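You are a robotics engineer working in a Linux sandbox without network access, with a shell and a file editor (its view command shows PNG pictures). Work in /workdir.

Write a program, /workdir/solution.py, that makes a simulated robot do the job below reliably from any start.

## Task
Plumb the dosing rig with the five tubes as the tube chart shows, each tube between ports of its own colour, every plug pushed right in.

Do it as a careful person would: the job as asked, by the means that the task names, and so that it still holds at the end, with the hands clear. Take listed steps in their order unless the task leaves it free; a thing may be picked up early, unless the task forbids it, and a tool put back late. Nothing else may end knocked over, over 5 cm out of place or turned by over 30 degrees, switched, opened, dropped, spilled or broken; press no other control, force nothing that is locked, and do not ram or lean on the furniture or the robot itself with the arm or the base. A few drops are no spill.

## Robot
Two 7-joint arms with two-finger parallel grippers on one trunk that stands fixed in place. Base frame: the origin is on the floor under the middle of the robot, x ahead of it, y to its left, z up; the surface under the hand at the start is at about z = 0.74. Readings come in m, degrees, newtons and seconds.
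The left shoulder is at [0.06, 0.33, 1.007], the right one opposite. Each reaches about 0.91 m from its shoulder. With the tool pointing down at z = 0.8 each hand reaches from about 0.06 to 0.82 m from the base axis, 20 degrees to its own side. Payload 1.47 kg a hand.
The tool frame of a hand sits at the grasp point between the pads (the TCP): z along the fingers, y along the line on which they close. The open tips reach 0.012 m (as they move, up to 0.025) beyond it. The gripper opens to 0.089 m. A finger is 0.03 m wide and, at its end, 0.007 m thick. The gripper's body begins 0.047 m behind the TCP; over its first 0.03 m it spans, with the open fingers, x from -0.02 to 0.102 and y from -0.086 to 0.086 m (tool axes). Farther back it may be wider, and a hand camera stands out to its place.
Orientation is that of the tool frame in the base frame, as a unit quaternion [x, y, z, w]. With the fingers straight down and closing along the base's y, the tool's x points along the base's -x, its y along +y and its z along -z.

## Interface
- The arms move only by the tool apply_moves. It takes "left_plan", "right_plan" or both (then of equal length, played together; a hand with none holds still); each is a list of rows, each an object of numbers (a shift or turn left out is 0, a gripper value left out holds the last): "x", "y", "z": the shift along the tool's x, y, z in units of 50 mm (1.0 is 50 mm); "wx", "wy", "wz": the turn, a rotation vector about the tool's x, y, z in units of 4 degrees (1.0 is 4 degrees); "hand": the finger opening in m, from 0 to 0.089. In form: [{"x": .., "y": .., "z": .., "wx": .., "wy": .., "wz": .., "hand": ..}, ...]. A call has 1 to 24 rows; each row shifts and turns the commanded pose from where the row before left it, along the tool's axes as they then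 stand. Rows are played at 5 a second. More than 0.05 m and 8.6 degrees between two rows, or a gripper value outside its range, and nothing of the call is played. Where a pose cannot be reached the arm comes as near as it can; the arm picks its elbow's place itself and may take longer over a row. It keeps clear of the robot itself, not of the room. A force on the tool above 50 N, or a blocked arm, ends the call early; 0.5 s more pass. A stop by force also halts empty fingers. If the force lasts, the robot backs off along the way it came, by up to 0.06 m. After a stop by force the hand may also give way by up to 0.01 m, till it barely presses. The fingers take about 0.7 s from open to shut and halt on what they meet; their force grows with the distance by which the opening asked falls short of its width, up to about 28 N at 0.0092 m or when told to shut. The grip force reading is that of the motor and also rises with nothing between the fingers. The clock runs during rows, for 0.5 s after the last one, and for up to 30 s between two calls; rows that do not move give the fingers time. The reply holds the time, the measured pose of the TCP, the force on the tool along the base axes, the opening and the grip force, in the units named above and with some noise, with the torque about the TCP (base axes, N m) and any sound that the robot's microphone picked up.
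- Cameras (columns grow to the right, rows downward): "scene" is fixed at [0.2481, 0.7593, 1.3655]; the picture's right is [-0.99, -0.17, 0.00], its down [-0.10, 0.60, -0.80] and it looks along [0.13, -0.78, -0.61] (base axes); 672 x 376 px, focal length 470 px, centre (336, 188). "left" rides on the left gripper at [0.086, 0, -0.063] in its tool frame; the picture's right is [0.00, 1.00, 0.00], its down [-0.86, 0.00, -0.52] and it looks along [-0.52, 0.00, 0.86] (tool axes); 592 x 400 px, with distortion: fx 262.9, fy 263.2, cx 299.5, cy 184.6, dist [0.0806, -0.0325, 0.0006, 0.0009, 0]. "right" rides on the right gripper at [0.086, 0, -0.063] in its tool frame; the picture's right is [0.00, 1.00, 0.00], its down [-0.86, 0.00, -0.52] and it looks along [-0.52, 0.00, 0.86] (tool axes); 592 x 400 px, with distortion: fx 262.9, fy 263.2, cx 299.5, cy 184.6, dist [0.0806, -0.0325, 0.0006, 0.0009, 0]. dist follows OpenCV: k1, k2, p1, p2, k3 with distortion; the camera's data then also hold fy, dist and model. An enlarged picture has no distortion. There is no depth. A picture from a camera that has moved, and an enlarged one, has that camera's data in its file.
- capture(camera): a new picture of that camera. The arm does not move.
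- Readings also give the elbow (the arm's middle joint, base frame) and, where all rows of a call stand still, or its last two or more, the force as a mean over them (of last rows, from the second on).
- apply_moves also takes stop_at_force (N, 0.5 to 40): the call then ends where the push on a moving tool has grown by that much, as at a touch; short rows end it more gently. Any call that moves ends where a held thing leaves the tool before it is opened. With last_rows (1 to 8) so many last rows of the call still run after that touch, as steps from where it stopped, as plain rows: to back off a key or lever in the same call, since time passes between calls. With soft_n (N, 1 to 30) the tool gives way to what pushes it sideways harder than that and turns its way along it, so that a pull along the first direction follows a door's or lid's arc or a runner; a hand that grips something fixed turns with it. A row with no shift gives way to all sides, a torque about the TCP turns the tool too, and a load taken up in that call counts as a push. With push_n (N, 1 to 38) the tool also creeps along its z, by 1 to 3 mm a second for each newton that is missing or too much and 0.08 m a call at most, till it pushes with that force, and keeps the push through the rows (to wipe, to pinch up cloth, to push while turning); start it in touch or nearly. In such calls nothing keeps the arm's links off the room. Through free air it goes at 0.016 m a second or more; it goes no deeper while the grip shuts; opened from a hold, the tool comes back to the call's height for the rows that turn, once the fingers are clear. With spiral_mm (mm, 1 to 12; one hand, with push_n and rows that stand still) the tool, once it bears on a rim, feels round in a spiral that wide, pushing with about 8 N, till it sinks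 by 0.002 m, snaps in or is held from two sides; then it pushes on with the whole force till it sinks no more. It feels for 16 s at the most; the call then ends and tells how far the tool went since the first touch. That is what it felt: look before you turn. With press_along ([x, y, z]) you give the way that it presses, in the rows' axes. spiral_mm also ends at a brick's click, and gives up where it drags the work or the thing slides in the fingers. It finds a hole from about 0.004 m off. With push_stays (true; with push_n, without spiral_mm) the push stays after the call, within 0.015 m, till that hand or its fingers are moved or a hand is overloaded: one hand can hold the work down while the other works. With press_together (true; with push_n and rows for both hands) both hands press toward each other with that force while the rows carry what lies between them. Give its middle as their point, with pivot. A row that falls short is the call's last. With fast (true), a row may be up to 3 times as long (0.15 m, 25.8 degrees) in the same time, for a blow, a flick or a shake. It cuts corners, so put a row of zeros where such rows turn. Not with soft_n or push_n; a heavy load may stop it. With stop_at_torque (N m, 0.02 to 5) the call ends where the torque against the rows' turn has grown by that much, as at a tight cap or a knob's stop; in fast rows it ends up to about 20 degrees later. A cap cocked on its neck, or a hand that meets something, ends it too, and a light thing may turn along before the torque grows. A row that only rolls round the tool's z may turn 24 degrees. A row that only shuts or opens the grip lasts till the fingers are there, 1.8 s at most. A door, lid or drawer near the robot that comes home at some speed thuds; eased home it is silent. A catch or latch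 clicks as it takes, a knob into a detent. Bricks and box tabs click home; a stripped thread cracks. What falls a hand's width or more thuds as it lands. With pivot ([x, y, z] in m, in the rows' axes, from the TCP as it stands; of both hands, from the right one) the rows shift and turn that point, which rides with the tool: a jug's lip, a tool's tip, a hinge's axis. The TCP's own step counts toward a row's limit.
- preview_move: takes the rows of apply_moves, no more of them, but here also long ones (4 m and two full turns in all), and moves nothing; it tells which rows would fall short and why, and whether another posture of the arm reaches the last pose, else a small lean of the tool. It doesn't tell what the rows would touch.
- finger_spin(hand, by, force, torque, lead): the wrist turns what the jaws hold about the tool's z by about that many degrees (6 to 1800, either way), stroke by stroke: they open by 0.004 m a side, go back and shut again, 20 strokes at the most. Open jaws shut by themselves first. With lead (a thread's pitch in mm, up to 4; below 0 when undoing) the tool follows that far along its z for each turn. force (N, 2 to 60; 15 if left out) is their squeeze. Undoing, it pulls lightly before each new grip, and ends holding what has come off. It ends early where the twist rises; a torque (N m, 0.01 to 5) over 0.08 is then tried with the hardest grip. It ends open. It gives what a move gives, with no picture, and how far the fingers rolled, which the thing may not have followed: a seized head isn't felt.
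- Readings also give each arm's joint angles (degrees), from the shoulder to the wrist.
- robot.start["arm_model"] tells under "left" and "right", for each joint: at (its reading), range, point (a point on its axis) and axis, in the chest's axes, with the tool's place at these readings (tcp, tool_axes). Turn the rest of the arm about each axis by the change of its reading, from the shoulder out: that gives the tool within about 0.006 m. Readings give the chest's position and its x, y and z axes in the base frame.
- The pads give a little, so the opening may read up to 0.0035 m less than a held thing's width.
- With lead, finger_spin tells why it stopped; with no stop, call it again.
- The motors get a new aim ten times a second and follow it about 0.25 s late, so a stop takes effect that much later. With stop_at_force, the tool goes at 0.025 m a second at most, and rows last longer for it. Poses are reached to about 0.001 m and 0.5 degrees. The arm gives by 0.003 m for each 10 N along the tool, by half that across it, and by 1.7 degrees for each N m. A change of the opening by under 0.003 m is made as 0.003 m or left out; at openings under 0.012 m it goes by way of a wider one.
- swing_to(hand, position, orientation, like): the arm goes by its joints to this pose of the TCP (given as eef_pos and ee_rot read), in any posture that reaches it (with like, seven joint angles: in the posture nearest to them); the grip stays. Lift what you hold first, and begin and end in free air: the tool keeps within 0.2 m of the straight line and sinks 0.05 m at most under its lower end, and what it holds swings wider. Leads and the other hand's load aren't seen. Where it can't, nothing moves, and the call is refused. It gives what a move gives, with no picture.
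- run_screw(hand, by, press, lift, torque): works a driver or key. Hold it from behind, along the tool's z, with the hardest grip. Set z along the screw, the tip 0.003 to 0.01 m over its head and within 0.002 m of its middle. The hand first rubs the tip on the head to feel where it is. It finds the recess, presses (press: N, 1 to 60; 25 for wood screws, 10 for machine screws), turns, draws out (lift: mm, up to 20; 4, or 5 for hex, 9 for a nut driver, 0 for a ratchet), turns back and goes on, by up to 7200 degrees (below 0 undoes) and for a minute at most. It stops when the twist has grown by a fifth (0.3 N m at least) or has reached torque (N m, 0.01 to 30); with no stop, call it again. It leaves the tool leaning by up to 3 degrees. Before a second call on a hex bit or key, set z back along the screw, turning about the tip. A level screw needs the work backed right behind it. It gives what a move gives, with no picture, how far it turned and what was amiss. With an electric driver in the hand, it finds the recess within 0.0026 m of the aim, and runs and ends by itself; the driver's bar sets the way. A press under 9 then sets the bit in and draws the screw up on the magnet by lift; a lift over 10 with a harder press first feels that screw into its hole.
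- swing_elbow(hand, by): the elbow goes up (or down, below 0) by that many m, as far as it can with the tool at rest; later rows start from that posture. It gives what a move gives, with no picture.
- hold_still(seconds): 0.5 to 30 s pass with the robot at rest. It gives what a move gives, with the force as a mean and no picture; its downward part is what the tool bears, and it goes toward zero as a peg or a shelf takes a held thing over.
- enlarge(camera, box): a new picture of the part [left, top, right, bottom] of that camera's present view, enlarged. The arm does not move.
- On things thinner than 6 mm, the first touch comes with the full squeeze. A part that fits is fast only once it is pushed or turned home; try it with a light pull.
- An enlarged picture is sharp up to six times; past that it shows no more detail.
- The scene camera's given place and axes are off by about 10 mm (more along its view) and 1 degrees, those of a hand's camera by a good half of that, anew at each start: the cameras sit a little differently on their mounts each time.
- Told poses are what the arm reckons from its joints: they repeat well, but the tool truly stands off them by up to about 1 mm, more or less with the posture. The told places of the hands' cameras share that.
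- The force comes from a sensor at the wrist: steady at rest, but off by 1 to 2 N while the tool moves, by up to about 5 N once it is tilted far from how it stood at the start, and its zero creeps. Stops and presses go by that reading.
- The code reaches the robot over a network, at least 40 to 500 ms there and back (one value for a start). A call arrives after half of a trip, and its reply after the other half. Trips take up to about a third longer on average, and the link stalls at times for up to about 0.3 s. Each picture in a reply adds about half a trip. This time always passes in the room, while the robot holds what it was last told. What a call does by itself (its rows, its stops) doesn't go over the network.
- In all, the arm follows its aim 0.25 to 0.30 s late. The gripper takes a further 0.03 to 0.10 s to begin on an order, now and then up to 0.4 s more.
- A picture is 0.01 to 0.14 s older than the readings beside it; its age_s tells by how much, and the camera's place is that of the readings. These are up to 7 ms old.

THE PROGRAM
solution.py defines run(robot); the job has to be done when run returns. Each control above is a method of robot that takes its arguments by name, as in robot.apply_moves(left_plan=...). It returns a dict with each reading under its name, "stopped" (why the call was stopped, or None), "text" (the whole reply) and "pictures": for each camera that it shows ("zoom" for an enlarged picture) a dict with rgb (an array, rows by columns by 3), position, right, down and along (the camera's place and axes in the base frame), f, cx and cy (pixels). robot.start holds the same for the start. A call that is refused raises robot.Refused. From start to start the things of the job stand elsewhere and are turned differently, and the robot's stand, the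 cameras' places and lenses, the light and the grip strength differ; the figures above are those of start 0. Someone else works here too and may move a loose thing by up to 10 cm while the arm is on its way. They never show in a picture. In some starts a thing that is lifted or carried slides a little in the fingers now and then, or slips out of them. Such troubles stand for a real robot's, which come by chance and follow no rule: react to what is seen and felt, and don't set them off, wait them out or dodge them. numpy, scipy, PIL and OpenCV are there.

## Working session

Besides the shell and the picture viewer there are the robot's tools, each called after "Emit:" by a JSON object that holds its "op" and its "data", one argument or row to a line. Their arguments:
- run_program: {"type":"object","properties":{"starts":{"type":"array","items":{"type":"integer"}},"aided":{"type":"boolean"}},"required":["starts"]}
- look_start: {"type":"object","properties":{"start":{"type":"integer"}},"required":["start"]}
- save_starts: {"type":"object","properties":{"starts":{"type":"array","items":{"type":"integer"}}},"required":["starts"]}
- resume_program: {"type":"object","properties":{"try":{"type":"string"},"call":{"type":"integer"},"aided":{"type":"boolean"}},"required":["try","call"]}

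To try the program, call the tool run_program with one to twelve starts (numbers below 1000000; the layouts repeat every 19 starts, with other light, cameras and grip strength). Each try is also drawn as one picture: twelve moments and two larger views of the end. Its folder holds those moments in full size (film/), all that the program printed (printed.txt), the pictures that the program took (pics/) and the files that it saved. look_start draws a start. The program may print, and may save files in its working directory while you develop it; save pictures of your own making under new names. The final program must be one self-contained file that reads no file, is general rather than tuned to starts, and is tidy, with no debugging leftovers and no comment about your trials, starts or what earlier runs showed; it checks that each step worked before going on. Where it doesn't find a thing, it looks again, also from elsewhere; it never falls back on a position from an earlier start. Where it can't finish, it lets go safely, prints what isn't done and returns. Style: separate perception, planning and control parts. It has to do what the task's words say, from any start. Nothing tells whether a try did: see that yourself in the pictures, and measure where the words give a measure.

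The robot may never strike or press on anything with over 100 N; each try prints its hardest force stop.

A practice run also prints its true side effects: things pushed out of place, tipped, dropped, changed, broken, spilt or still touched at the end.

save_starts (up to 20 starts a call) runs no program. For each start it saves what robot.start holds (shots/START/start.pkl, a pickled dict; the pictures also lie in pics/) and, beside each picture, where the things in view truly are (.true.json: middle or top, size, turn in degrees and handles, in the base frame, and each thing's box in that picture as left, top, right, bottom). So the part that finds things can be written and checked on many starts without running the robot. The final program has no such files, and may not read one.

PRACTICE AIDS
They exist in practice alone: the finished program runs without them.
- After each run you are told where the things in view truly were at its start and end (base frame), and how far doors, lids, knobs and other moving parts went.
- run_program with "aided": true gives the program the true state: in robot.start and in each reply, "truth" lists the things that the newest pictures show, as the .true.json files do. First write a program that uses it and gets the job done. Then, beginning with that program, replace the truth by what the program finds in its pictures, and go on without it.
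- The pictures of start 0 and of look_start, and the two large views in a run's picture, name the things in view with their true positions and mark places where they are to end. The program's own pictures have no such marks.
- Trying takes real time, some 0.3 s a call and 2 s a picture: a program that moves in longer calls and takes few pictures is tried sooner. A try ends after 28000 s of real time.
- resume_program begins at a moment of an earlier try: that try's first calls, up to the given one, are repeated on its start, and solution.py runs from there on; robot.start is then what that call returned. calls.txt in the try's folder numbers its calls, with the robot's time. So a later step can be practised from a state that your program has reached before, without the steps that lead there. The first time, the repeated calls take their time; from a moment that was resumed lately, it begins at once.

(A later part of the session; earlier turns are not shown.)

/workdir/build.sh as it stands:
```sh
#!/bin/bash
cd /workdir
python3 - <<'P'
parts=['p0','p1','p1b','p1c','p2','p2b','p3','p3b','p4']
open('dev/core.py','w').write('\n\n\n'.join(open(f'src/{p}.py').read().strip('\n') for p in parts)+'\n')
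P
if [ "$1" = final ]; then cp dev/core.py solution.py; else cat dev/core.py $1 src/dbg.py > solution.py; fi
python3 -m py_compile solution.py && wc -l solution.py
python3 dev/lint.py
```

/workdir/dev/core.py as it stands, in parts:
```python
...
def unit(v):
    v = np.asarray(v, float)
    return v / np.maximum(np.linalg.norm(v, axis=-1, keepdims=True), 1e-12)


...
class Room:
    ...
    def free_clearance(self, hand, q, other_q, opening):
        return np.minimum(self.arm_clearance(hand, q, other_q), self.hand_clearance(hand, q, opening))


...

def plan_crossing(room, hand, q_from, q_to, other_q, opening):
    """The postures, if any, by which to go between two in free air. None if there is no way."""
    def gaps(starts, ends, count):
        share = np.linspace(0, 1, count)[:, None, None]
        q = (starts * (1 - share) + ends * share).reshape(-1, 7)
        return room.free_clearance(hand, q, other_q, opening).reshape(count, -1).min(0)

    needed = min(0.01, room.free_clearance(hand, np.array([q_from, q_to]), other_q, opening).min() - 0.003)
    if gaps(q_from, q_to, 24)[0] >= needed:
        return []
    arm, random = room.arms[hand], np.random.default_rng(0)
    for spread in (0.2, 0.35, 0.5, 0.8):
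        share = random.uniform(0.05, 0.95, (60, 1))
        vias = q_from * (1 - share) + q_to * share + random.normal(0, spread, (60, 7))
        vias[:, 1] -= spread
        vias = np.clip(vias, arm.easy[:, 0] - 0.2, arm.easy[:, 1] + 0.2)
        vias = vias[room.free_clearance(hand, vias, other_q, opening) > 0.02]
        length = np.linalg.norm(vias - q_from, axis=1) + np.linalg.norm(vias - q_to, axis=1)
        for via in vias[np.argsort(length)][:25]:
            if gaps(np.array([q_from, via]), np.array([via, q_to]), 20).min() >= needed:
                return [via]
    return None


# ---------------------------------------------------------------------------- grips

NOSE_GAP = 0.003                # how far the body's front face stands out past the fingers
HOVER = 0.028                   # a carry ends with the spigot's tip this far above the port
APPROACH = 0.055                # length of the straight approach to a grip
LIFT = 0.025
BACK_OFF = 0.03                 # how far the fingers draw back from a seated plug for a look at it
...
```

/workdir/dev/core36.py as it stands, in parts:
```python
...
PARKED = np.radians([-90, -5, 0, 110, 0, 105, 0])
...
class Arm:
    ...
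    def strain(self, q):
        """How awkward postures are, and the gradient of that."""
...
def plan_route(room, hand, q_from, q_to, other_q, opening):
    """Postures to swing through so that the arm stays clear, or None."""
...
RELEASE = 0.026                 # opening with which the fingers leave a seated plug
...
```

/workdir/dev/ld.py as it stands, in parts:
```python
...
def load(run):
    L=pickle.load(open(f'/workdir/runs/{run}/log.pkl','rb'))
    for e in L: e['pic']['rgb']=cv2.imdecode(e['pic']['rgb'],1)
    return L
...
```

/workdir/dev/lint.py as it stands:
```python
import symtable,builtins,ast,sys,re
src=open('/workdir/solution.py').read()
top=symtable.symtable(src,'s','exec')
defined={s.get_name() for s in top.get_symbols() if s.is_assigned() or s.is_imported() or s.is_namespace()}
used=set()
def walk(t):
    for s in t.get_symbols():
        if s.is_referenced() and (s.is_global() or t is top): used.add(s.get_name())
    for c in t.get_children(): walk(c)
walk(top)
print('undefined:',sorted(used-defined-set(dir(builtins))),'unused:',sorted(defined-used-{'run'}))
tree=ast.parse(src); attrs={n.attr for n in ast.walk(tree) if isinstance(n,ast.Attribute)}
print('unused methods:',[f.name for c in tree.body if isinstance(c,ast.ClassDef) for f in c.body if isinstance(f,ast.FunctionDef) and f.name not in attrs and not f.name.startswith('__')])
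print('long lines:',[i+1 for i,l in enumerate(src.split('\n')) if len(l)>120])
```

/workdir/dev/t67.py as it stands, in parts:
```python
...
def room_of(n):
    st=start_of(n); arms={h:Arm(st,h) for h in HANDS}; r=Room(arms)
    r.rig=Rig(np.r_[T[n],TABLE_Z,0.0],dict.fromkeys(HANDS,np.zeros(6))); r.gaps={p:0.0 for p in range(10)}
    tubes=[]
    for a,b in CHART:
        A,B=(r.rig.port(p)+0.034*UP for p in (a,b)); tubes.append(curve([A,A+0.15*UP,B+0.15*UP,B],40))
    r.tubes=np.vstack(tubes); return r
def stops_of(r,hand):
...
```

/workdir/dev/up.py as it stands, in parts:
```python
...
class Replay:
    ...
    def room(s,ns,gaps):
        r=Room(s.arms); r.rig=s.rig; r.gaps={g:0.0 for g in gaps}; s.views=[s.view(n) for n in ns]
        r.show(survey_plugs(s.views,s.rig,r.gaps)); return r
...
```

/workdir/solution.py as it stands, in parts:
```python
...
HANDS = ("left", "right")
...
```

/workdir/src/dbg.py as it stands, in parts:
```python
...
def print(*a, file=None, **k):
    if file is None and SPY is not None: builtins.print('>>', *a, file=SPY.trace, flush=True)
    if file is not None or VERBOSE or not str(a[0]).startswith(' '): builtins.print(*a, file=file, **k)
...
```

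```bash
cd /workdir && grep -n "def plan_crossing" src/*.py && python3 - <<'P'
import glob
f=[f for f in glob.glob('src/p*.py') if 'def plan_crossing' in open(f).read()][0]
s=open(f).read()
def rep(a,b):
    global s
    assert s.count(a)==1,a
    s=s.replace(a,b)
rep('''def plan_crossing(room, hand, q_from, q_to, other_q, opening):
    """The postures, if any, by which to go between two in free air. None if there is no way."""
''','''def plan_crossing(room, hand, q_from, q_to, other_q, opening, hops=8):
    """The postures, if any, by which to go between two in free air. None if there is no way.

    If no single posture on the way will do, the two ends take turns to hop toward freer air.
    """
''')
rep('''    arm, random = room.arms[hand], np.random.default_rng(0)
    for spread in (0.2, 0.35, 0.5, 0.8):''','''    low, high = room.arms[hand].easy.T + [[-0.2], [0.2]]
    random = np.random.default_rng(8 - hops)
    for spread in (0.2, 0.35, 0.5, 0.8):''')
rep("vias = np.clip(vias, arm.easy[:, 0] - 0.2, arm.easy[:, 1] + 0.2)","vias = np.clip(vias, low, high)")
rep('''                return [via]
    return None
''','''                return [via]
    near = np.clip(q_from + random.normal(0, 1, (150, 7)) * random.uniform(0.1, 0.4, (150, 1)), low, high)
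    worth = (np.minimum(room.free_clearance(hand, near, other_q, opening), 0.08)
             - 0.03 * np.linalg.norm(near - q_to, axis=1))
    for hop in near[np.argsort(-worth)][:40 if hops else 0]:
        if gaps(q_from, hop, 10)[0] >= needed:
            rest = plan_crossing(room, hand, q_to, hop, other_q, opening, hops - 1)
            return None if rest is None else [hop] + rest[::-1]
    return None
''')
open(f,'w').write(s)
P
./build.sh final; cd dev; OMP_NUM_THREADS=1 timeout 570 python3 t67.py
```

```text
src/p2.py:242:def plan_crossing(room, hand, q_from, q_to, other_q, opening):
2297 solution.py
undefined: [] unused: []
unused methods: []
long lines: []
2036 cases; none: 86 lengths [  0  21 975 919   8  14   2   4   4   1   2] time [0.0562 0.6541 7.5534]
0 left 0 [ 142.   91. -106.  164. -114.  -12. -172.] [ -90.   -5.    0.  110.    0.  105. -143.] [-0.0433  0.1945]
0 left 0 [ 142.   91. -106.  164. -114.  -12. -172.] [ 20. -34.   6. 140.  -3.  60.  27.] [-0.0433  0.0747]
0 left 1 [ 153.   80. -108.  164. -118.   -1. -172.] [ -90.   -5.    0.  110.    0.  105. -143.] [-0.0023  0.1945]
0 left 1 [ 153.   80. -108.  164. -118.   -1. -172.] [ 20. -34.   6. 140.  -3.  60.  27.] [-0.0023  0.0747]
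0 left 1 [-172.  115.  -26.  178.  135.   28.   19.] [-90.  -5.   0. 110.   0. 105.  19.] [-0.0316  0.1952]
0 left 1 [-172.  115.  -26.  178.  135.   28.   19.] [ 20. -34.   6. 140.  -3.  60.  27.] [-0.0316  0.0747]
0 left 2 [-108.  115.   52.  178.  160.   62.   61.] [-90.  -5.   0. 110.   0. 105.  61.] [-0.0036  0.1959]
0 left 2 [-108.  115.   52.  178.  160.   62.   61.] [ 20. -34.   6. 140.  -3.  60.  27.] [-0.0036  0.0747]
0 left 2 [ 162.   65. -110.  164. -125.   13. -172.] [ -90.   -5.    0.  110.    0.  105. -143.] [0.0095 0.1945]
0 left 2 [ 162.   65. -110.  164. -125.   13. -172.] [ 20. -34.   6. 140.  -3.  60.  27.] [0.0095 0.0747]
0 left 4 [ 157.  115.  -63.  173. -172.   58.  -61.] [-90.  -5.   0. 110.   0. 105. -61.] [0.0002 0.2048]
0 left 4 [ 157.  115.  -63.  173. -172.   58.  -61.] [ 20. -34.   6. 140.  -3.  60.  27.] [0.0002 0.0747]
0 right 6 [ 152.  115.  -68.  165. -172.   57.  -64.] [-90.  -5.   0. 110.   0. 105. -64.] [-0.0104  0.1976]
0 right 6 [ 152.  115.  -68.  165. -172.   57.  -64.] [ 33. -21.   8. 130.  -8.  60.  44.] [-0.0104  0.0747]
0 right 7 [ 151.  115.  -66.  171. -172.   63.  -63.] [-90.  -5.   0. 110.   0. 105. -63.] [-0.0073  0.1969]
0 right 7 [ 151.  115.  -66.  171. -172.   63.  -63.] [ 33. -21.   8. 130.  -8.  60.  44.] [-0.0073  0.0747]
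0 right 8 [ 152.   68. -106.  152. -123.    3. -172.] [ -90.   -5.    0.  110.    0.  105. -143.] [-0.0062  0.1943]
1 left 1 [ 132.   73.  -94.  166.  172.   68. -105.] [ -90.   -5.    0.  110.    0.  105. -105.] [-0.0206  0.2145]
1 left 1 [ 132.   73.  -94.  166.  172.   68. -105.] [ 34.  -8.   7. 118. -10.  59.  46.] [-0.0206  0.0747]
1 left 5 [ 131.  115.  -84.  143. -172.   64.  -71.] [-90.  -5.   0. 110.   0. 105. -71.] [-0.0195  0.2145]
1 left 5 [ 131.  115.  -84.  143. -172.   64.  -71.] [ 34.  -8.   7. 118. -10.  59.  46.] [-0.0195  0.0747]
1 right 4 [ 138.  115.  -73.  166. -172.   68.  -66.] [-90.  -5.   0. 110.   0. 105. -66.] [0.0005 0.2136]
1 right 4 [ 138.  115.  -73.  166. -172.   68.  -66.] [ 14. -28.   3. 136.  -3.  58.  18.] [0.0005 0.0747]
1 right 5 [ 131.  110.  -74.  170. -172.   78.  -71.] [-90.  -5.   0. 110.   0. 105. -71.] [-0.0174  0.2145]
1 right 5 [ 131.  110.  -74.  170. -172.   78.  -71.] [ 14. -28.   3. 136.  -3.  58.  18.] [-0.0174  0.0747]
```

```bash
cd /workdir && cp old/src_043/p2.py src/p2.py && python3 - <<'P'
f='src/p2.py'
s=open(f).read()
a=s.index('def plan_crossing('); b=s.index('    return None\n',s.index('return [via]'))+len('    return None\n')
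s=s[:a]+'''def plan_crossing(room, hand, q_from, q_to, other_q, opening):
    """The postures, if any, by which to go between two in free air. None if there is no way."""
    def free(starts, ends, count):
        share = np.linspace(0, 1, count)[:, None, None]
        q = (starts * (1 - share) + ends * share).reshape(-1, 7)
        return room.free_clearance(hand, q, other_q, opening).reshape(count, -1).min(0) >= needed

    needed = min(0.01, room.free_clearance(hand, np.array([q_from, q_to]), other_q, opening).min() - 0.003)
    if free(q_from, q_to, 24)[0]:
        return []
    limits, random = room.arms[hand].easy.T + [[-0.2], [0.2]], np.random.default_rng(0)
    for spread in (0.2, 0.35, 0.5, 0.8):
        share = random.uniform(0.05, 0.95, (60, 1))
        vias = q_from * (1 - share) + q_to * share + random.normal(0, spread, (60, 7))
        vias[:, 1] -= spread
        vias = np.clip(vias, *limits)
        vias = vias[room.free_clearance(hand, vias, other_q, opening) > 0.02]
        length = np.linalg.norm(vias - q_from, axis=1) + np.linalg.norm(vias - q_to, axis=1)
        for via in vias[np.argsort(length)][:25]:
            if free(np.array([q_from, via]), np.array([via, q_to]), 20).all():
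                return [via]
    return plan_detour(free, q_from, q_to, limits, random)


def plan_detour(free, q_from, q_to, limits, random):
    """Postures between two, found by growing trees of short free hops from both until they join; or None."""
    trees = ([[q_from]], [[q_to]])
    for _ in range(30):
        for ways in trees:
            tips, aims = np.array([way[-1] for way in ways]), random.uniform(*limits, (30, 7))
            nearest = cdist(aims, tips).argmin(1)
            hops = np.clip(tips[nearest] + random.uniform(0.2, 0.7, (30, 1)) * unit(aims - tips[nearest]), *limits)
            ways += [ways[k] + [hop] for k, hop, good in zip(nearest, hops, free(tips[nearest], hops, 6)) if good]
        outward, inward = (np.array([way[-1] for way in ways]) for ways in trees)
        picks = random.integers(len(outward), size=8)
        nearest = cdist(outward[picks], inward).argmin(1)
        for j, k in np.c_[picks, nearest][free(outward[picks], inward[nearest], 30)][:1]:
            way, vias = np.array(trees[0][j] + trees[1][k][::-1]), [0]
            while vias[-1] < len(way) - 1:
                direct = np.flatnonzero(free(way[vias[-1]], way[vias[-1] + 1:], 30))
                vias.append(vias[-1] + 1 + direct.max(initial=0))
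            return list(way[vias[1:-1]])
    return None
'''+s[b:]
open(f,'w').write(s)
P
./build.sh final; cd dev; OMP_NUM_THREADS=1 timeout 570 python3 t67.py | cut -c1-150
```

```text
2307 solution.py
undefined: [] unused: []
unused methods: []
long lines: []
2036 cases; none: 111 lengths [  0  21 975 915   7   4   3] time [0.0635 0.6827 6.7699]
0 left 0 [ 142.   91. -106.  164. -114.  -12. -172.] [ -90.   -5.    0.  110.    0.  105. -143.] [-0.0433  0.1945]
0 left 0 [ 142.   91. -106.  164. -114.  -12. -172.] [ 20. -34.   6. 140.  -3.  60.  27.] [-0.0433  0.0747]
0 left 1 [ 153.   80. -108.  164. -118.   -1. -172.] [ -90.   -5.    0.  110.    0.  105. -143.] [-0.0023  0.1945]
0 left 1 [ 153.   80. -108.  164. -118.   -1. -172.] [ 20. -34.   6. 140.  -3.  60.  27.] [-0.0023  0.0747]
0 left 1 [-172.  115.  -26.  178.  135.   28.   19.] [-90.  -5.   0. 110.   0. 105.  19.] [-0.0316  0.1952]
0 left 1 [-172.  115.  -26.  178.  135.   28.   19.] [ 20. -34.   6. 140.  -3.  60.  27.] [-0.0316  0.0747]
0 left 2 [-108.  115.   52.  178.  160.   62.   61.] [-90.  -5.   0. 110.   0. 105.  61.] [-0.0036  0.1959]
0 left 2 [-108.  115.   52.  178.  160.   62.   61.] [ 20. -34.   6. 140.  -3.  60.  27.] [-0.0036  0.0747]
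0 left 2 [ 162.   65. -110.  164. -125.   13. -172.] [ -90.   -5.    0.  110.    0.  105. -143.] [0.0095 0.1945]
0 left 2 [ 162.   65. -110.  164. -125.   13. -172.] [ 20. -34.   6. 140.  -3.  60.  27.] [0.0095 0.0747]
0 left 3 [-109.  115.   56.  176.  172.   51.   56.] [-90.  -5.   0. 110.   0. 105.  56.] [0.0011 0.1956]
0 left 3 [-109.  115.   56.  176.  172.   51.   56.] [ 20. -34.   6. 140.  -3.  60.  27.] [0.0011 0.0747]
0 left 4 [-102.   51.  110.  160.  138.   25.  167.] [ 20. -34.   6. 140.  -3.  60.  27.] [0.0025 0.0747]
0 left 4 [ 157.  115.  -63.  173. -172.   58.  -61.] [-90.  -5.   0. 110.   0. 105. -61.] [0.0002 0.2048]
0 left 4 [ 157.  115.  -63.  173. -172.   58.  -61.] [ 20. -34.   6. 140.  -3.  60.  27.] [0.0002 0.0747]
0 right 6 [ 152.  115.  -68.  165. -172.   57.  -64.] [-90.  -5.   0. 110.   0. 105. -64.] [-0.0104  0.1976]
0 right 6 [ 152.  115.  -68.  165. -172.   57.  -64.] [ 33. -21.   8. 130.  -8.  60.  44.] [-0.0104  0.0747]
0 right 7 [ 151.  115.  -66.  171. -172.   63.  -63.] [-90.  -5.   0. 110.   0. 105. -63.] [-0.0073  0.1969]
0 right 7 [ 151.  115.  -66.  171. -172.   63.  -63.] [ 33. -21.   8. 130.  -8.  60.  44.] [-0.0073  0.0747]
0 right 8 [ 152.   68. -106.  152. -123.    3. -172.] [ -90.   -5.    0.  110.    0.  105. -143.] [-0.0062  0.1943]
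1 left 1 [ 132.   73.  -94.  166.  172.   68. -105.] [ -90.   -5.    0.  110.    0.  105. -105.] [-0.0206  0.2145]
1 left 1 [ 132.   73.  -94.  166.  172.   68. -105.] [ 34.  -8.   7. 118. -10.  59.  46.] [-0.0206  0.0747]
1 left 5 [ 131.  115.  -84.  143. -172.   64.  -71.] [-90.  -5.   0. 110.   0. 105. -71.] [-0.0195  0.2145]
1 left 5 [ 131.  115.  -84.  143. -172.   64.  -71.] [ 34.  -8.   7. 118. -10.  59.  46.] [-0.0195  0.0747]
1 right 4 [ 138.  115.  -73.  166. -172.   68.  -66.] [-90.  -5.   0. 110.   0. 105. -66.] [0.0005 0.2136]
```

```bash
cd /workdir && cp src/p2.py /tmp/p2_rrt.py && cp old/src_043/p2.py src/p2.py && ./build.sh final && cd dev && cat > t68.py <<'P'
from ld import *
Q=[]
for d in sorted(glob.glob('/workdir/runs/03[234]_*')):
    if not os.path.exists(d+'/log.pkl'): continue
    L=pickle.load(open(d+'/log.pkl','rb'))
    for e in L:
        h=e['cam']
        if h not in HANDS: continue
        r=e['read']; R=Rotation.from_quat(r[h+'_ee_rot']).as_matrix()
        if abs(R[2,2])<0.35 and 0.02<r[h+'_opening']<0.03 and r[h+'_eef_pos'][2]<0.86:
            Q.append((os.path.basename(d),h,np.array(r[h+'_joint angles'])))
pickle.dump(Q,open('/tmp/seats.pkl','wb'))
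A=np.array([q for _,_,q in Q]); print(len(A))
print(np.percentile(A,[0,2,10,50,90,98,100],axis=0).round())
H=np.histogram2d(A[:,0],A[:,1],[np.arange(-180,181,30),np.arange(-30,121,30)])[0]; print(H.astype(int).T)
P
python3 t68.py; sed -n '/^class Arm/,/^class Room/p' ../solution.py | head -130
```

```text
2286 solution.py
undefined: [] unused: []
unused methods: []
long lines: []
250
[[ -79.   20.  -67.   63. -153.   37. -175.]
 [ -23.   26.  -63.   67. -147.   64. -171.]
 [   8.   40.  -25.   82. -142.   72. -154.]
 [  56.   47.    5.  108.  -98.   88.  149.]
 [  72.   58.   45.  145.   94.  105.  154.]
 [  88.   65.   57.  161.  139.  125.  163.]
 [  90.   70.   63.  170.  159.  132.  170.]]
[[ 0  0  0  0  0  0  0  0  0  0  0  0]
 [ 0  0  0  0  2  8  0  0  1  0  0  0]
 [ 0  0  0  1  0  8 53 72 83  1  0  0]
 [ 0  0  0  1  1  0  0  2 17  0  0  0]
 [ 0  0  0  0  0  0  0  0  0  0  0  0]]
class Arm:
    """Kinematics of one arm. Joint vectors come in stacks of shape (n, 7)."""

    BALL_RADII = np.array([0.07, 0.07, 0.065, 0.065, 0.07, 0.06, 0.06, 0.07, 0.075, 0.07,
                           0.05, 0.047, 0.062, 0.068, 0.04, 0.035])
    HOUSINGS = np.array([0.0] * 4 + [0.025] * 6 + [0.01] + [0.0] * 5)       # motors that stick out of the balls
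    FIRST_WRIST_BALL = 9

    def __init__(self, start, hand):
        model = start["arm_model"][hand]
        chest, origin = np.array(start["chest axes"]).T, np.array(start["chest position"])
        self.zero = np.radians(model["at"])
        self.limits = np.radians(model["range"])
        self.points = np.array(model["point"]) @ chest.T + origin
        self.axes = unit(np.array(model["axis"]) @ chest.T)
        self.tcp = chest @ model["tcp"] + origin
        self.tool = Rotation.from_matrix(chest @ np.array(model["tool_axes"]).T).as_matrix()
        self.cross = np.cross(np.eye(3), self.axes[:, None])
        self.easy = self.limits + np.radians([[30, -30]])
        self.easy[:4] = np.radians([(-90, 90), (-42, 70), (-70, 70), (55, 150)])

    def frames(self, q):
        """TCP, tool axes, and each joint's point and axis."""
        rotation, shift = np.tile(np.eye(3), (len(q), 1, 1)), np.zeros((len(q), 3))
        points, axes = [], []
        for point, axis, cross, angle in zip(self.points, self.axes, self.cross, (q - self.zero).T):
            points.append(rotation @ point + shift)
            axes.append(rotation @ axis)
            angle = angle[:, None, None]
            rotation = rotation @ (np.eye(3) + np.sin(angle) * cross + (1 - np.cos(angle)) * (cross @ cross))
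            shift = points[-1] - rotation @ point
        return rotation @ self.tcp + shift, rotation @ self.tool, np.stack(points, 1), np.stack(axes, 1)

    def strain(self, q):
        """How awkward postures are, and the gradient of that."""
        over = (q - np.clip(q, self.easy[:, 0], self.easy[:, 1])) / 0.35
        pull = np.array([0.05, 0.03, 0.3, 0.0, 0.02, 0.0, 0.0])
        straight = 0.7 * np.exp(-(q[:, 5] / 0.35) ** 2)
        gradient = 2 * over / 0.35 + 2 * pull * q
        gradient[:, 5] -= 2 * straight * q[:, 5] / 0.35 ** 2
        return (over ** 2 + pull * q ** 2).sum(1) + straight, gradient

    def solve(self, position, axes, seed, steps=12, ease=0.0, loose=np.zeros((1, 3))):
        """Postures near the seeds for tool poses, and by how much they miss them.

        A turn about the axes `loose` is left free. With `ease` the arm uses its freedom to seek comfort.
        """
        q = np.array(seed, float)
        low, high = self.limits[:, 0] + 0.06, self.limits[:, 1] - 0.06
        weight = 0.25 * (np.eye(3) - loose[:, :, None] * loose[:, None])
        for step in range(steps + 1):
            tcp, tool, points, joints = self.frames(q)
            error = np.c_[position - tcp, (turn_of(axes @ tool.transpose(0, 2, 1))[:, None] @ weight)[:, 0]]
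            if step == steps:
                break
            jacobian = np.concatenate([np.cross(joints, tcp[:, None] - points), joints @ weight], 2)
            jacobian *= ((q > low) & (q < high))[:, :, None]
            inverse = jacobian @ np.linalg.inv(jacobian.transpose(0, 2, 1) @ jacobian + 5e-5 * np.eye(6))
            change = np.einsum("nij,nj->ni", inverse, error)
            if ease and step < steps - 2:
                wish = -ease * self.strain(q)[1]
                wish -= np.einsum("nij,nkj,nk->ni", inverse, jacobian, wish)
                change += wish / np.maximum(np.abs(wish).max(1, keepdims=True) / 0.08, 1.0)
            change /= np.maximum(np.abs(change).max(1, keepdims=True) / 0.4, 1.0)
            q = np.clip(q + change, low, high)
        return q, np.linalg.norm(error, axis=1)

    def bones(self, q):
        """The arm as a line: foot, shoulder, elbow, wrist, flange and TCP."""
        tcp, _, points, _ = self.frames(q)
        return np.stack([points[:, 0] - 0.27 * UP, *(points[:, k] for k in (0, 3, 4, 6)), tcp], 1)

    def balls(self, q):
        """Centres of the balls that stand for the arm, from the base to the fingers."""
        tcp, tool, points, axes = self.frames(q)
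        shoulder, upper, elbow, wrist = points[:, 0], points[:, 2], points[:, 3], points[:, 4]
        forearm = axes[:, 4] * np.sign(np.sum(axes[:, 4] * (wrist - elbow), 1, keepdims=True))
        links = [shoulder - 0.15 * UP, shoulder, 0.65 * shoulder + 0.35 * upper,
                 0.3 * shoulder + 0.7 * upper, elbow]
        links += [wrist - back * forearm for back in (0.30, 0.22, 0.14, 0.07, 0.0)]
        hand = [(0, 0, -0.255), (0, 0, -0.17), (0, 0, -0.105), (0, 0, -0.055), (0, 0, -0.005),
                (0.096, 0, -0.072)]
        return np.stack(links + [tcp + tool @ np.array(p) for p in hand], 1)


def segment_distance(points, ends):
    """Distance of points (..., 3) to each of some segments (n, 2, 3)."""
    start, span = ends[:, 0], ends[:, 1] - ends[:, 0]
    offset = points[..., None, :] - start
    along = np.clip((offset * span).sum(-1) / np.maximum((span * span).sum(-1), 1e-12), 0, 1)
    return np.linalg.norm(offset - along[..., None] * span, axis=-1)


class Room:
```

```bash
cd /workdir && sed -n 515,530p runs/043_start7012/calls.txt; cp solution.py /tmp/sol_keep.py; cat > /tmp/probe.py <<'P'
def run(robot):
    import pickle
    print({k: v for k, v in robot.start.items() if "joint" in k or "eef" in k or "opening" in k})
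    raise SystemExit("probe only")
P
cp /tmp/probe.py solution.py
```

```text
515 1137.7 s apply_moves
516 1139.2 s apply_moves
517 1140.6 s apply_moves
518 1142.1 s apply_moves
519 1143.8 s apply_moves
520 1144.8 s apply_moves
521 1146.5 s apply_moves
522 1146.8 s enlarge
523 1149.0 s apply_moves
524 1155.3 s apply_moves
525 1170.3 s swing_to
526 1172.0 s swing_to
527 1172.3 s enlarge
528 1172.8 s enlarge
529 1173.3 s enlarge
530 1179.1 s swing_to
```

Emit:
{"op": "resume_program", "data": {
  "try": "043_start7012",
  "call": 524
}}

```text
start 7012: the program crashed; ended at 1151 s after 0 calls; force stops 0; side effects: none; picture: runs/044_start7012/film.png
truly, at the start (base frame, m): green tube middle [0.297, -0.027, 0.743]; green tube plug middle [0.314, 0.13, 0.748], turned 168.0 degrees; green tube plug middle [0.28, -0.183, 0.748], turned -2.0 degrees; blue tube middle [0.391, -0.12, 0.745]; blue tube plug middle [0.316, 0.017, 0.747], turned 26.0 degrees; blue tube plug middle [0.459, -0.261, 0.748], turned -156.0 degrees; green tube middle [0.366, 0.033, 0.745]; green tube plug middle [0.39, 0.188, 0.747], turned -9.0 degrees; green tube plug middle [0.334, -0.121, 0.748], turned -175.0 degrees; blue tube middle [0.379, -0.194, 0.743]; blue tube plug middle [0.424, -0.044, 0.747], turned 160.0 degrees; blue tube plug middle [0.35, -0.349, 0.747], turned -8.0 degrees; yellow tube middle [0.361, -0.081, 0.749]; yellow tube plug middle [0.423, 0.063, 0.747], turned 157.0 degrees; yellow tube plug middle [0.315, -0.231, 0.747], turned -17.0 degrees; tube chart middle [0.736, 0.0, 0.873], turned -101.0 degrees
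truly, at the end (base frame, m): green tube middle [0.535, 0.087, 0.89]; green tube plug middle [0.53, 0.155, 0.816], turned 33.0 degrees; green tube plug middle [0.528, 0.008, 0.806], turned -140.0 degrees; blue tube middle [0.534, 0.024, 0.895]; blue tube plug middle [0.53, 0.08, 0.816], turned 27.0 degrees; blue tube plug middle [0.528, -0.034, 0.807], turned -179.0 degrees; green tube middle [0.539, -0.132, 0.883]; green tube plug middle [0.528, -0.076, 0.806], turned -28.0 degrees; green tube plug middle [0.542, -0.175, 0.79], turned 154.0 degrees; blue tube middle [0.533, -0.179, 0.881]; blue tube plug middle [0.528, -0.118, 0.806], turned -32.0 degrees; blue tube plug middle [0.542, -0.215, 0.79], turned 99.0 degrees; yellow tube middle [0.542, -0.279, 0.89]; yellow tube plug middle [0.542, -0.255, 0.79], turned -1.0 degrees; yellow tube plug middle [0.534, -0.345, 0.83], turned -160.0 degrees; tube chart middle [0.736, 0.0, 0.873], turned -101.0 degrees
{'left_eef_pos': [0.0589, 0.6501, 1.0384], 'left_opening': 0.0884, 'left_joint angles': [-84.1, -5.1, -5.8, 110.0, -0.2, 105.0, -143.1], 'right_eef_pos': [0.4797, -0.2186, 0.9706], 'right_opening': 0.0256, 'right_joint angles': [-111.7, 43.2, 128.9, 162.3, -130.5, 44.8, 116.9], "right joints allow a turn about the tool's z of": [80.0, -320.0]}
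probe only
```

```bash
cd /workdir && ./build.sh final
```

```text
2286 solution.py
undefined: [] unused: []
unused methods: []
long lines: []
```

```bash
cd /workdir && python3 - <<'P'
f='src/p2.py'
s=open(f).read()
def rep(a,b):
    global s
    assert s.count(a)==1,a
    s=s.replace(a,b)
rep('''def plan_crossing(room, hand, q_from, q_to, other_q, opening):
    """The postures, if any, by which to go between two in free air. None if there is no way."""
''','''def plan_crossing(room, hand, q_from, q_to, other_q, opening, hops=6):
    """The postures, if any, by which to go between two in free air. None if there is no way.

    If no single posture on the way will do, the more awkward end first hops to an easier posture.
    """
''')
rep('''                return [via]
    return None
''','''                return [via]
    way = 1 if arm.strain(q_from[None])[0] > arm.strain(q_to[None])[0] else -1
    awkward, easy = (q_from, q_to)[::way]
    near = awkward + random.normal(0, 1, (300, 7)) * random.uniform(0.1, 0.4, (300, 1))
    near = np.clip(near, *(arm.limits.T + [[0.06], [-0.06]]))
    cost = (0.03 * np.linalg.norm(near - easy, axis=1) + 0.01 * np.sqrt(arm.strain(near)[0])
            - np.minimum(room.free_clearance(hand, near, other_q, opening), 0.06))
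    for hop in near[np.argsort(cost)][:40 if hops else 0]:
        if gaps(awkward, hop, 10)[0] >= needed:
            rest = plan_crossing(room, hand, hop, easy, other_q, opening, hops - 1)
            return None if rest is None else ([hop] + rest)[::way]
    return None
''')
rep("np.random.default_rng(0)\n    for spread","np.random.default_rng(6 - hops)\n    for spread")
open(f,'w').write(s)
P
./build.sh final; cd dev; OMP_NUM_THREADS=1 timeout 570 python3 t67.py | cut -c1-150 | head -14
cat > t69.py <<'P'
from t67 import *
import core36
r=room_of(1); q0=np.radians([-111.7, 43.2, 128.9, 162.3, -130.5, 44.8, 116.9]); S=stops_of(r,'right')
rng=np.random.default_rng(1)
for m in (core36,core):
  out=[]
  for k in range(10):
    q=q0+(k>0)*rng.normal(0,0.06,7)
    for goal in [np.r_[PARKED[:6],q[6]]]+S:
        t=time.time(); route=m.plan_route(r,'right',q,goal,PARKED,RELEASE); out.append(None if route is None else len(route))
        if k==0 and route: print(np.degrees(route).round(),time.time()-t)
  print(out)
P
python3 t69.py
```

```text
2299 solution.py
undefined: [] unused: []
unused methods: []
long lines: []
2036 cases; none: 15 lengths [  0  21 976 941  53  15   5   3   6   1] time [ 0.1016  1.1319 15.2097]
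0 left 4 [ 157.  115.  -63.  173. -172.   58.  -61.] [-90.  -5.   0. 110.   0. 105. -61.] [0.0002 0.2048]
0 right 6 [ 152.  115.  -68.  165. -172.   57.  -64.] [-90.  -5.   0. 110.   0. 105. -64.] [-0.0104  0.1976]
0 right 7 [ 151.  115.  -66.  171. -172.   63.  -63.] [-90.  -5.   0. 110.   0. 105. -63.] [-0.0073  0.1969]
1 right 4 [ 138.  115.  -73.  166. -172.   68.  -66.] [-90.  -5.   0. 110.   0. 105. -66.] [0.0005 0.2136]
1 right 5 [ 131.  110.  -74.  170. -172.   78.  -71.] [-90.  -5.   0. 110.   0. 105. -71.] [-0.0174  0.2145]
6 right 4 [ 157.  115.  -63.  173. -172.   58.  -61.] [-90.  -5.   0. 110.   0. 105. -61.] [0.0004 0.1957]
12 left 1 [ 172.  115.  -21.  178. -164.   30.  -34.] [-90.  -5.   0. 110.   0. 105. -34.] [-0.0351  0.1939]
14 left 1 [ 146.  115.  -66.  168. -172.   52.  -63.] [ 29. -14.   7. 124.  -8.  58.  39.] [-0.0033  0.0747]
14 left 1 [ 127.  108.  -76.  171. -172.   82.  -73.] [-90.  -5.   0. 110.   0. 105. -73.] [-0.027   0.2144]
14 right 7 [ 137.  115.  -67.  171. -172.   65.  -63.] [-90.  -5.   0. 110.   0. 105. -63.] [-0.007  0.213]
17 right 2 [ 141.   70.  -92.  159.  172.   66. -107.] [ 21. -33.   6. 139.  -4.  60.  28.] [-0.0375  0.0747]
17 right 9 [ 172.  115.  -15.  178. -157.   30.  -35.] [-90.  -5.   0. 110.   0. 105. -35.] [-0.0393  0.1949]
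17 right 9 [ 172.  115.  -15.  178. -157.   30.  -35.] [ 21. -33.   6. 139.  -4.  60.  28.] [-0.0393  0.0747]
Still running in the background as job /tmp/bash_jobs.1000/61ff7a9a6065 (pid 13207).
```

```bash
cat /tmp/bash_jobs.1000/61ff7a9a6065/stdout; cat /tmp/bash_jobs.1000/61ff7a9a6065/stderr; cd /workdir; ./build.sh final; wc -l solution.py; diff old/solution_043.py solution.py
```

```text
2299 solution.py
undefined: [] unused: []
unused methods: []
long lines: []
2036 cases; none: 15 lengths [  0  21 976 941  53  15   5   3   6   1] time [ 0.1016  1.1319 15.2097]
0 left 4 [ 157.  115.  -63.  173. -172.   58.  -61.] [-90.  -5.   0. 110.   0. 105. -61.] [0.0002 0.2048]
0 right 6 [ 152.  115.  -68.  165. -172.   57.  -64.] [-90.  -5.   0. 110.   0. 105. -64.] [-0.0104  0.1976]
0 right 7 [ 151.  115.  -66.  171. -172.   63.  -63.] [-90.  -5.   0. 110.   0. 105. -63.] [-0.0073  0.1969]
1 right 4 [ 138.  115.  -73.  166. -172.   68.  -66.] [-90.  -5.   0. 110.   0. 105. -66.] [0.0005 0.2136]
1 right 5 [ 131.  110.  -74.  170. -172.   78.  -71.] [-90.  -5.   0. 110.   0. 105. -71.] [-0.0174  0.2145]
6 right 4 [ 157.  115.  -63.  173. -172.   58.  -61.] [-90.  -5.   0. 110.   0. 105. -61.] [0.0004 0.1957]
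12 left 1 [ 172.  115.  -21.  178. -164.   30.  -34.] [-90.  -5.   0. 110.   0. 105. -34.] [-0.0351  0.1939]
14 left 1 [ 146.  115.  -66.  168. -172.   52.  -63.] [ 29. -14.   7. 124.  -8.  58.  39.] [-0.0033  0.0747]
14 left 1 [ 127.  108.  -76.  171. -172.   82.  -73.] [-90.  -5.   0. 110.   0. 105. -73.] [-0.027   0.2144]
14 right 7 [ 137.  115.  -67.  171. -172.   65.  -63.] [-90.  -5.   0. 110.   0. 105. -63.] [-0.007  0.213]
17 right 2 [ 141.   70.  -92.  159.  172.   66. -107.] [ 21. -33.   6. 139.  -4.  60.  28.] [-0.0375  0.0747]
17 right 9 [ 172.  115.  -15.  178. -157.   30.  -35.] [-90.  -5.   0. 110.   0. 105. -35.] [-0.0393  0.1949]
17 right 9 [ 172.  115.  -15.  178. -157.   30.  -35.] [ 21. -33.   6. 139.  -4.  60.  28.] [-0.0393  0.0747]
[[ -90.   83.  119.  164. -126.   76.   85.]
 [  -4.  -51.   81.  161.  -83.   43.   53.]
 [  14.  -28.    3.  136.   -3.   58.   18.]] 1.1913809776306152
[None, 3, None, 3, 3, 3, None, 3, None, 2, 2, 2, 2, 2, 2, 3, 3, 3, 3, 3, 3, 3, 3, 3, None, None, None, 3, 3, 3]
[[ -90.   83.  119.  164. -126.   76.   85.]
 [ -48.   93.   96.  167.  -93.   56.   90.]
 [ -62.   79.   90.  148.  -58.   46.   96.]
 [ -55.   13.   81.  120.  -14.   96.  113.]
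 [ -90.   -5.    0.  110.    0.  105.  117.]] 4.22573447227478
[[ -90.   83.  119.  164. -126.   76.   85.]
 [  -4.  -51.   81.  161.  -83.   43.   53.]
 [  14.  -28.    3.  136.   -3.   58.   18.]] 1.1966273784637451
[[ -90.   83.  119.  164. -126.   76.   85.]
 [ -22.   81.  107.  156. -112.  112.   63.]
 [ -12.    5.   45.  129.  -54.  114.  -49.]
 [   3.  -20.   -9.  129.   19.   85. -145.]] 1.9231083393096924
[5, 3, 4, 3, 3, 3, 5, 3, 4, 3, 3, 4, 3, 3, 3, 2, 2, 2, 4, 3, 4, 2, 2, 2, 3, 4, 3, 6, 5, 4]
2299 solution.py
undefined: [] unused: []
unused methods: []
long lines: []
2299 solution.py
1014,1015c1014,1018
< def plan_crossing(room, hand, q_from, q_to, other_q, opening):
<     """The postures, if any, by which to go between two in free air. None if there is no way."""
---
> def plan_crossing(room, hand, q_from, q_to, other_q, opening, hops=6):
>     """The postures, if any, by which to go between two in free air. None if there is no way.
> 
>     If no single posture on the way will do, the more awkward end first hops to an easier posture.
>     """
1024c1027
<     arm, random = room.arms[hand], np.random.default_rng(0)
---
>     arm, random = room.arms[hand], np.random.default_rng(6 - hops)
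1034a1038,1047
>     way = 1 if arm.strain(q_from[None])[0] > arm.strain(q_to[None])[0] else -1
>     awkward, easy = (q_from, q_to)[::way]
>     near = awkward + random.normal(0, 1, (300, 7)) * random.uniform(0.1, 0.4, (300, 1))
>     near = np.clip(near, *(arm.limits.T + [[0.06], [-0.06]]))
>     cost = (0.03 * np.linalg.norm(near - easy, axis=1) + 0.01 * np.sqrt(arm.strain(near)[0])
>             - np.minimum(room.free_clearance(hand, near, other_q, opening), 0.06))
>     for hop in near[np.argsort(cost)][:40 if hops else 0]:
>         if gaps(awkward, hop, 10)[0] >= needed:
>             rest = plan_crossing(room, hand, hop, easy, other_q, opening, hops - 1)
>             return None if rest is None else ([hop] + rest)[::way]
```

```bash
cd /workdir; mkdir -p old/src_045; cp src/* old/src_045/ 2>/dev/null; cp solution.py old/solution_045.py; md5sum solution.py; python3 -c "import ast;ast.parse(open('solution.py').read());print('ok')"
```

```text
b2daaeab1f76fbf5ffbf11a2f323bb1b  solution.py
ok
```

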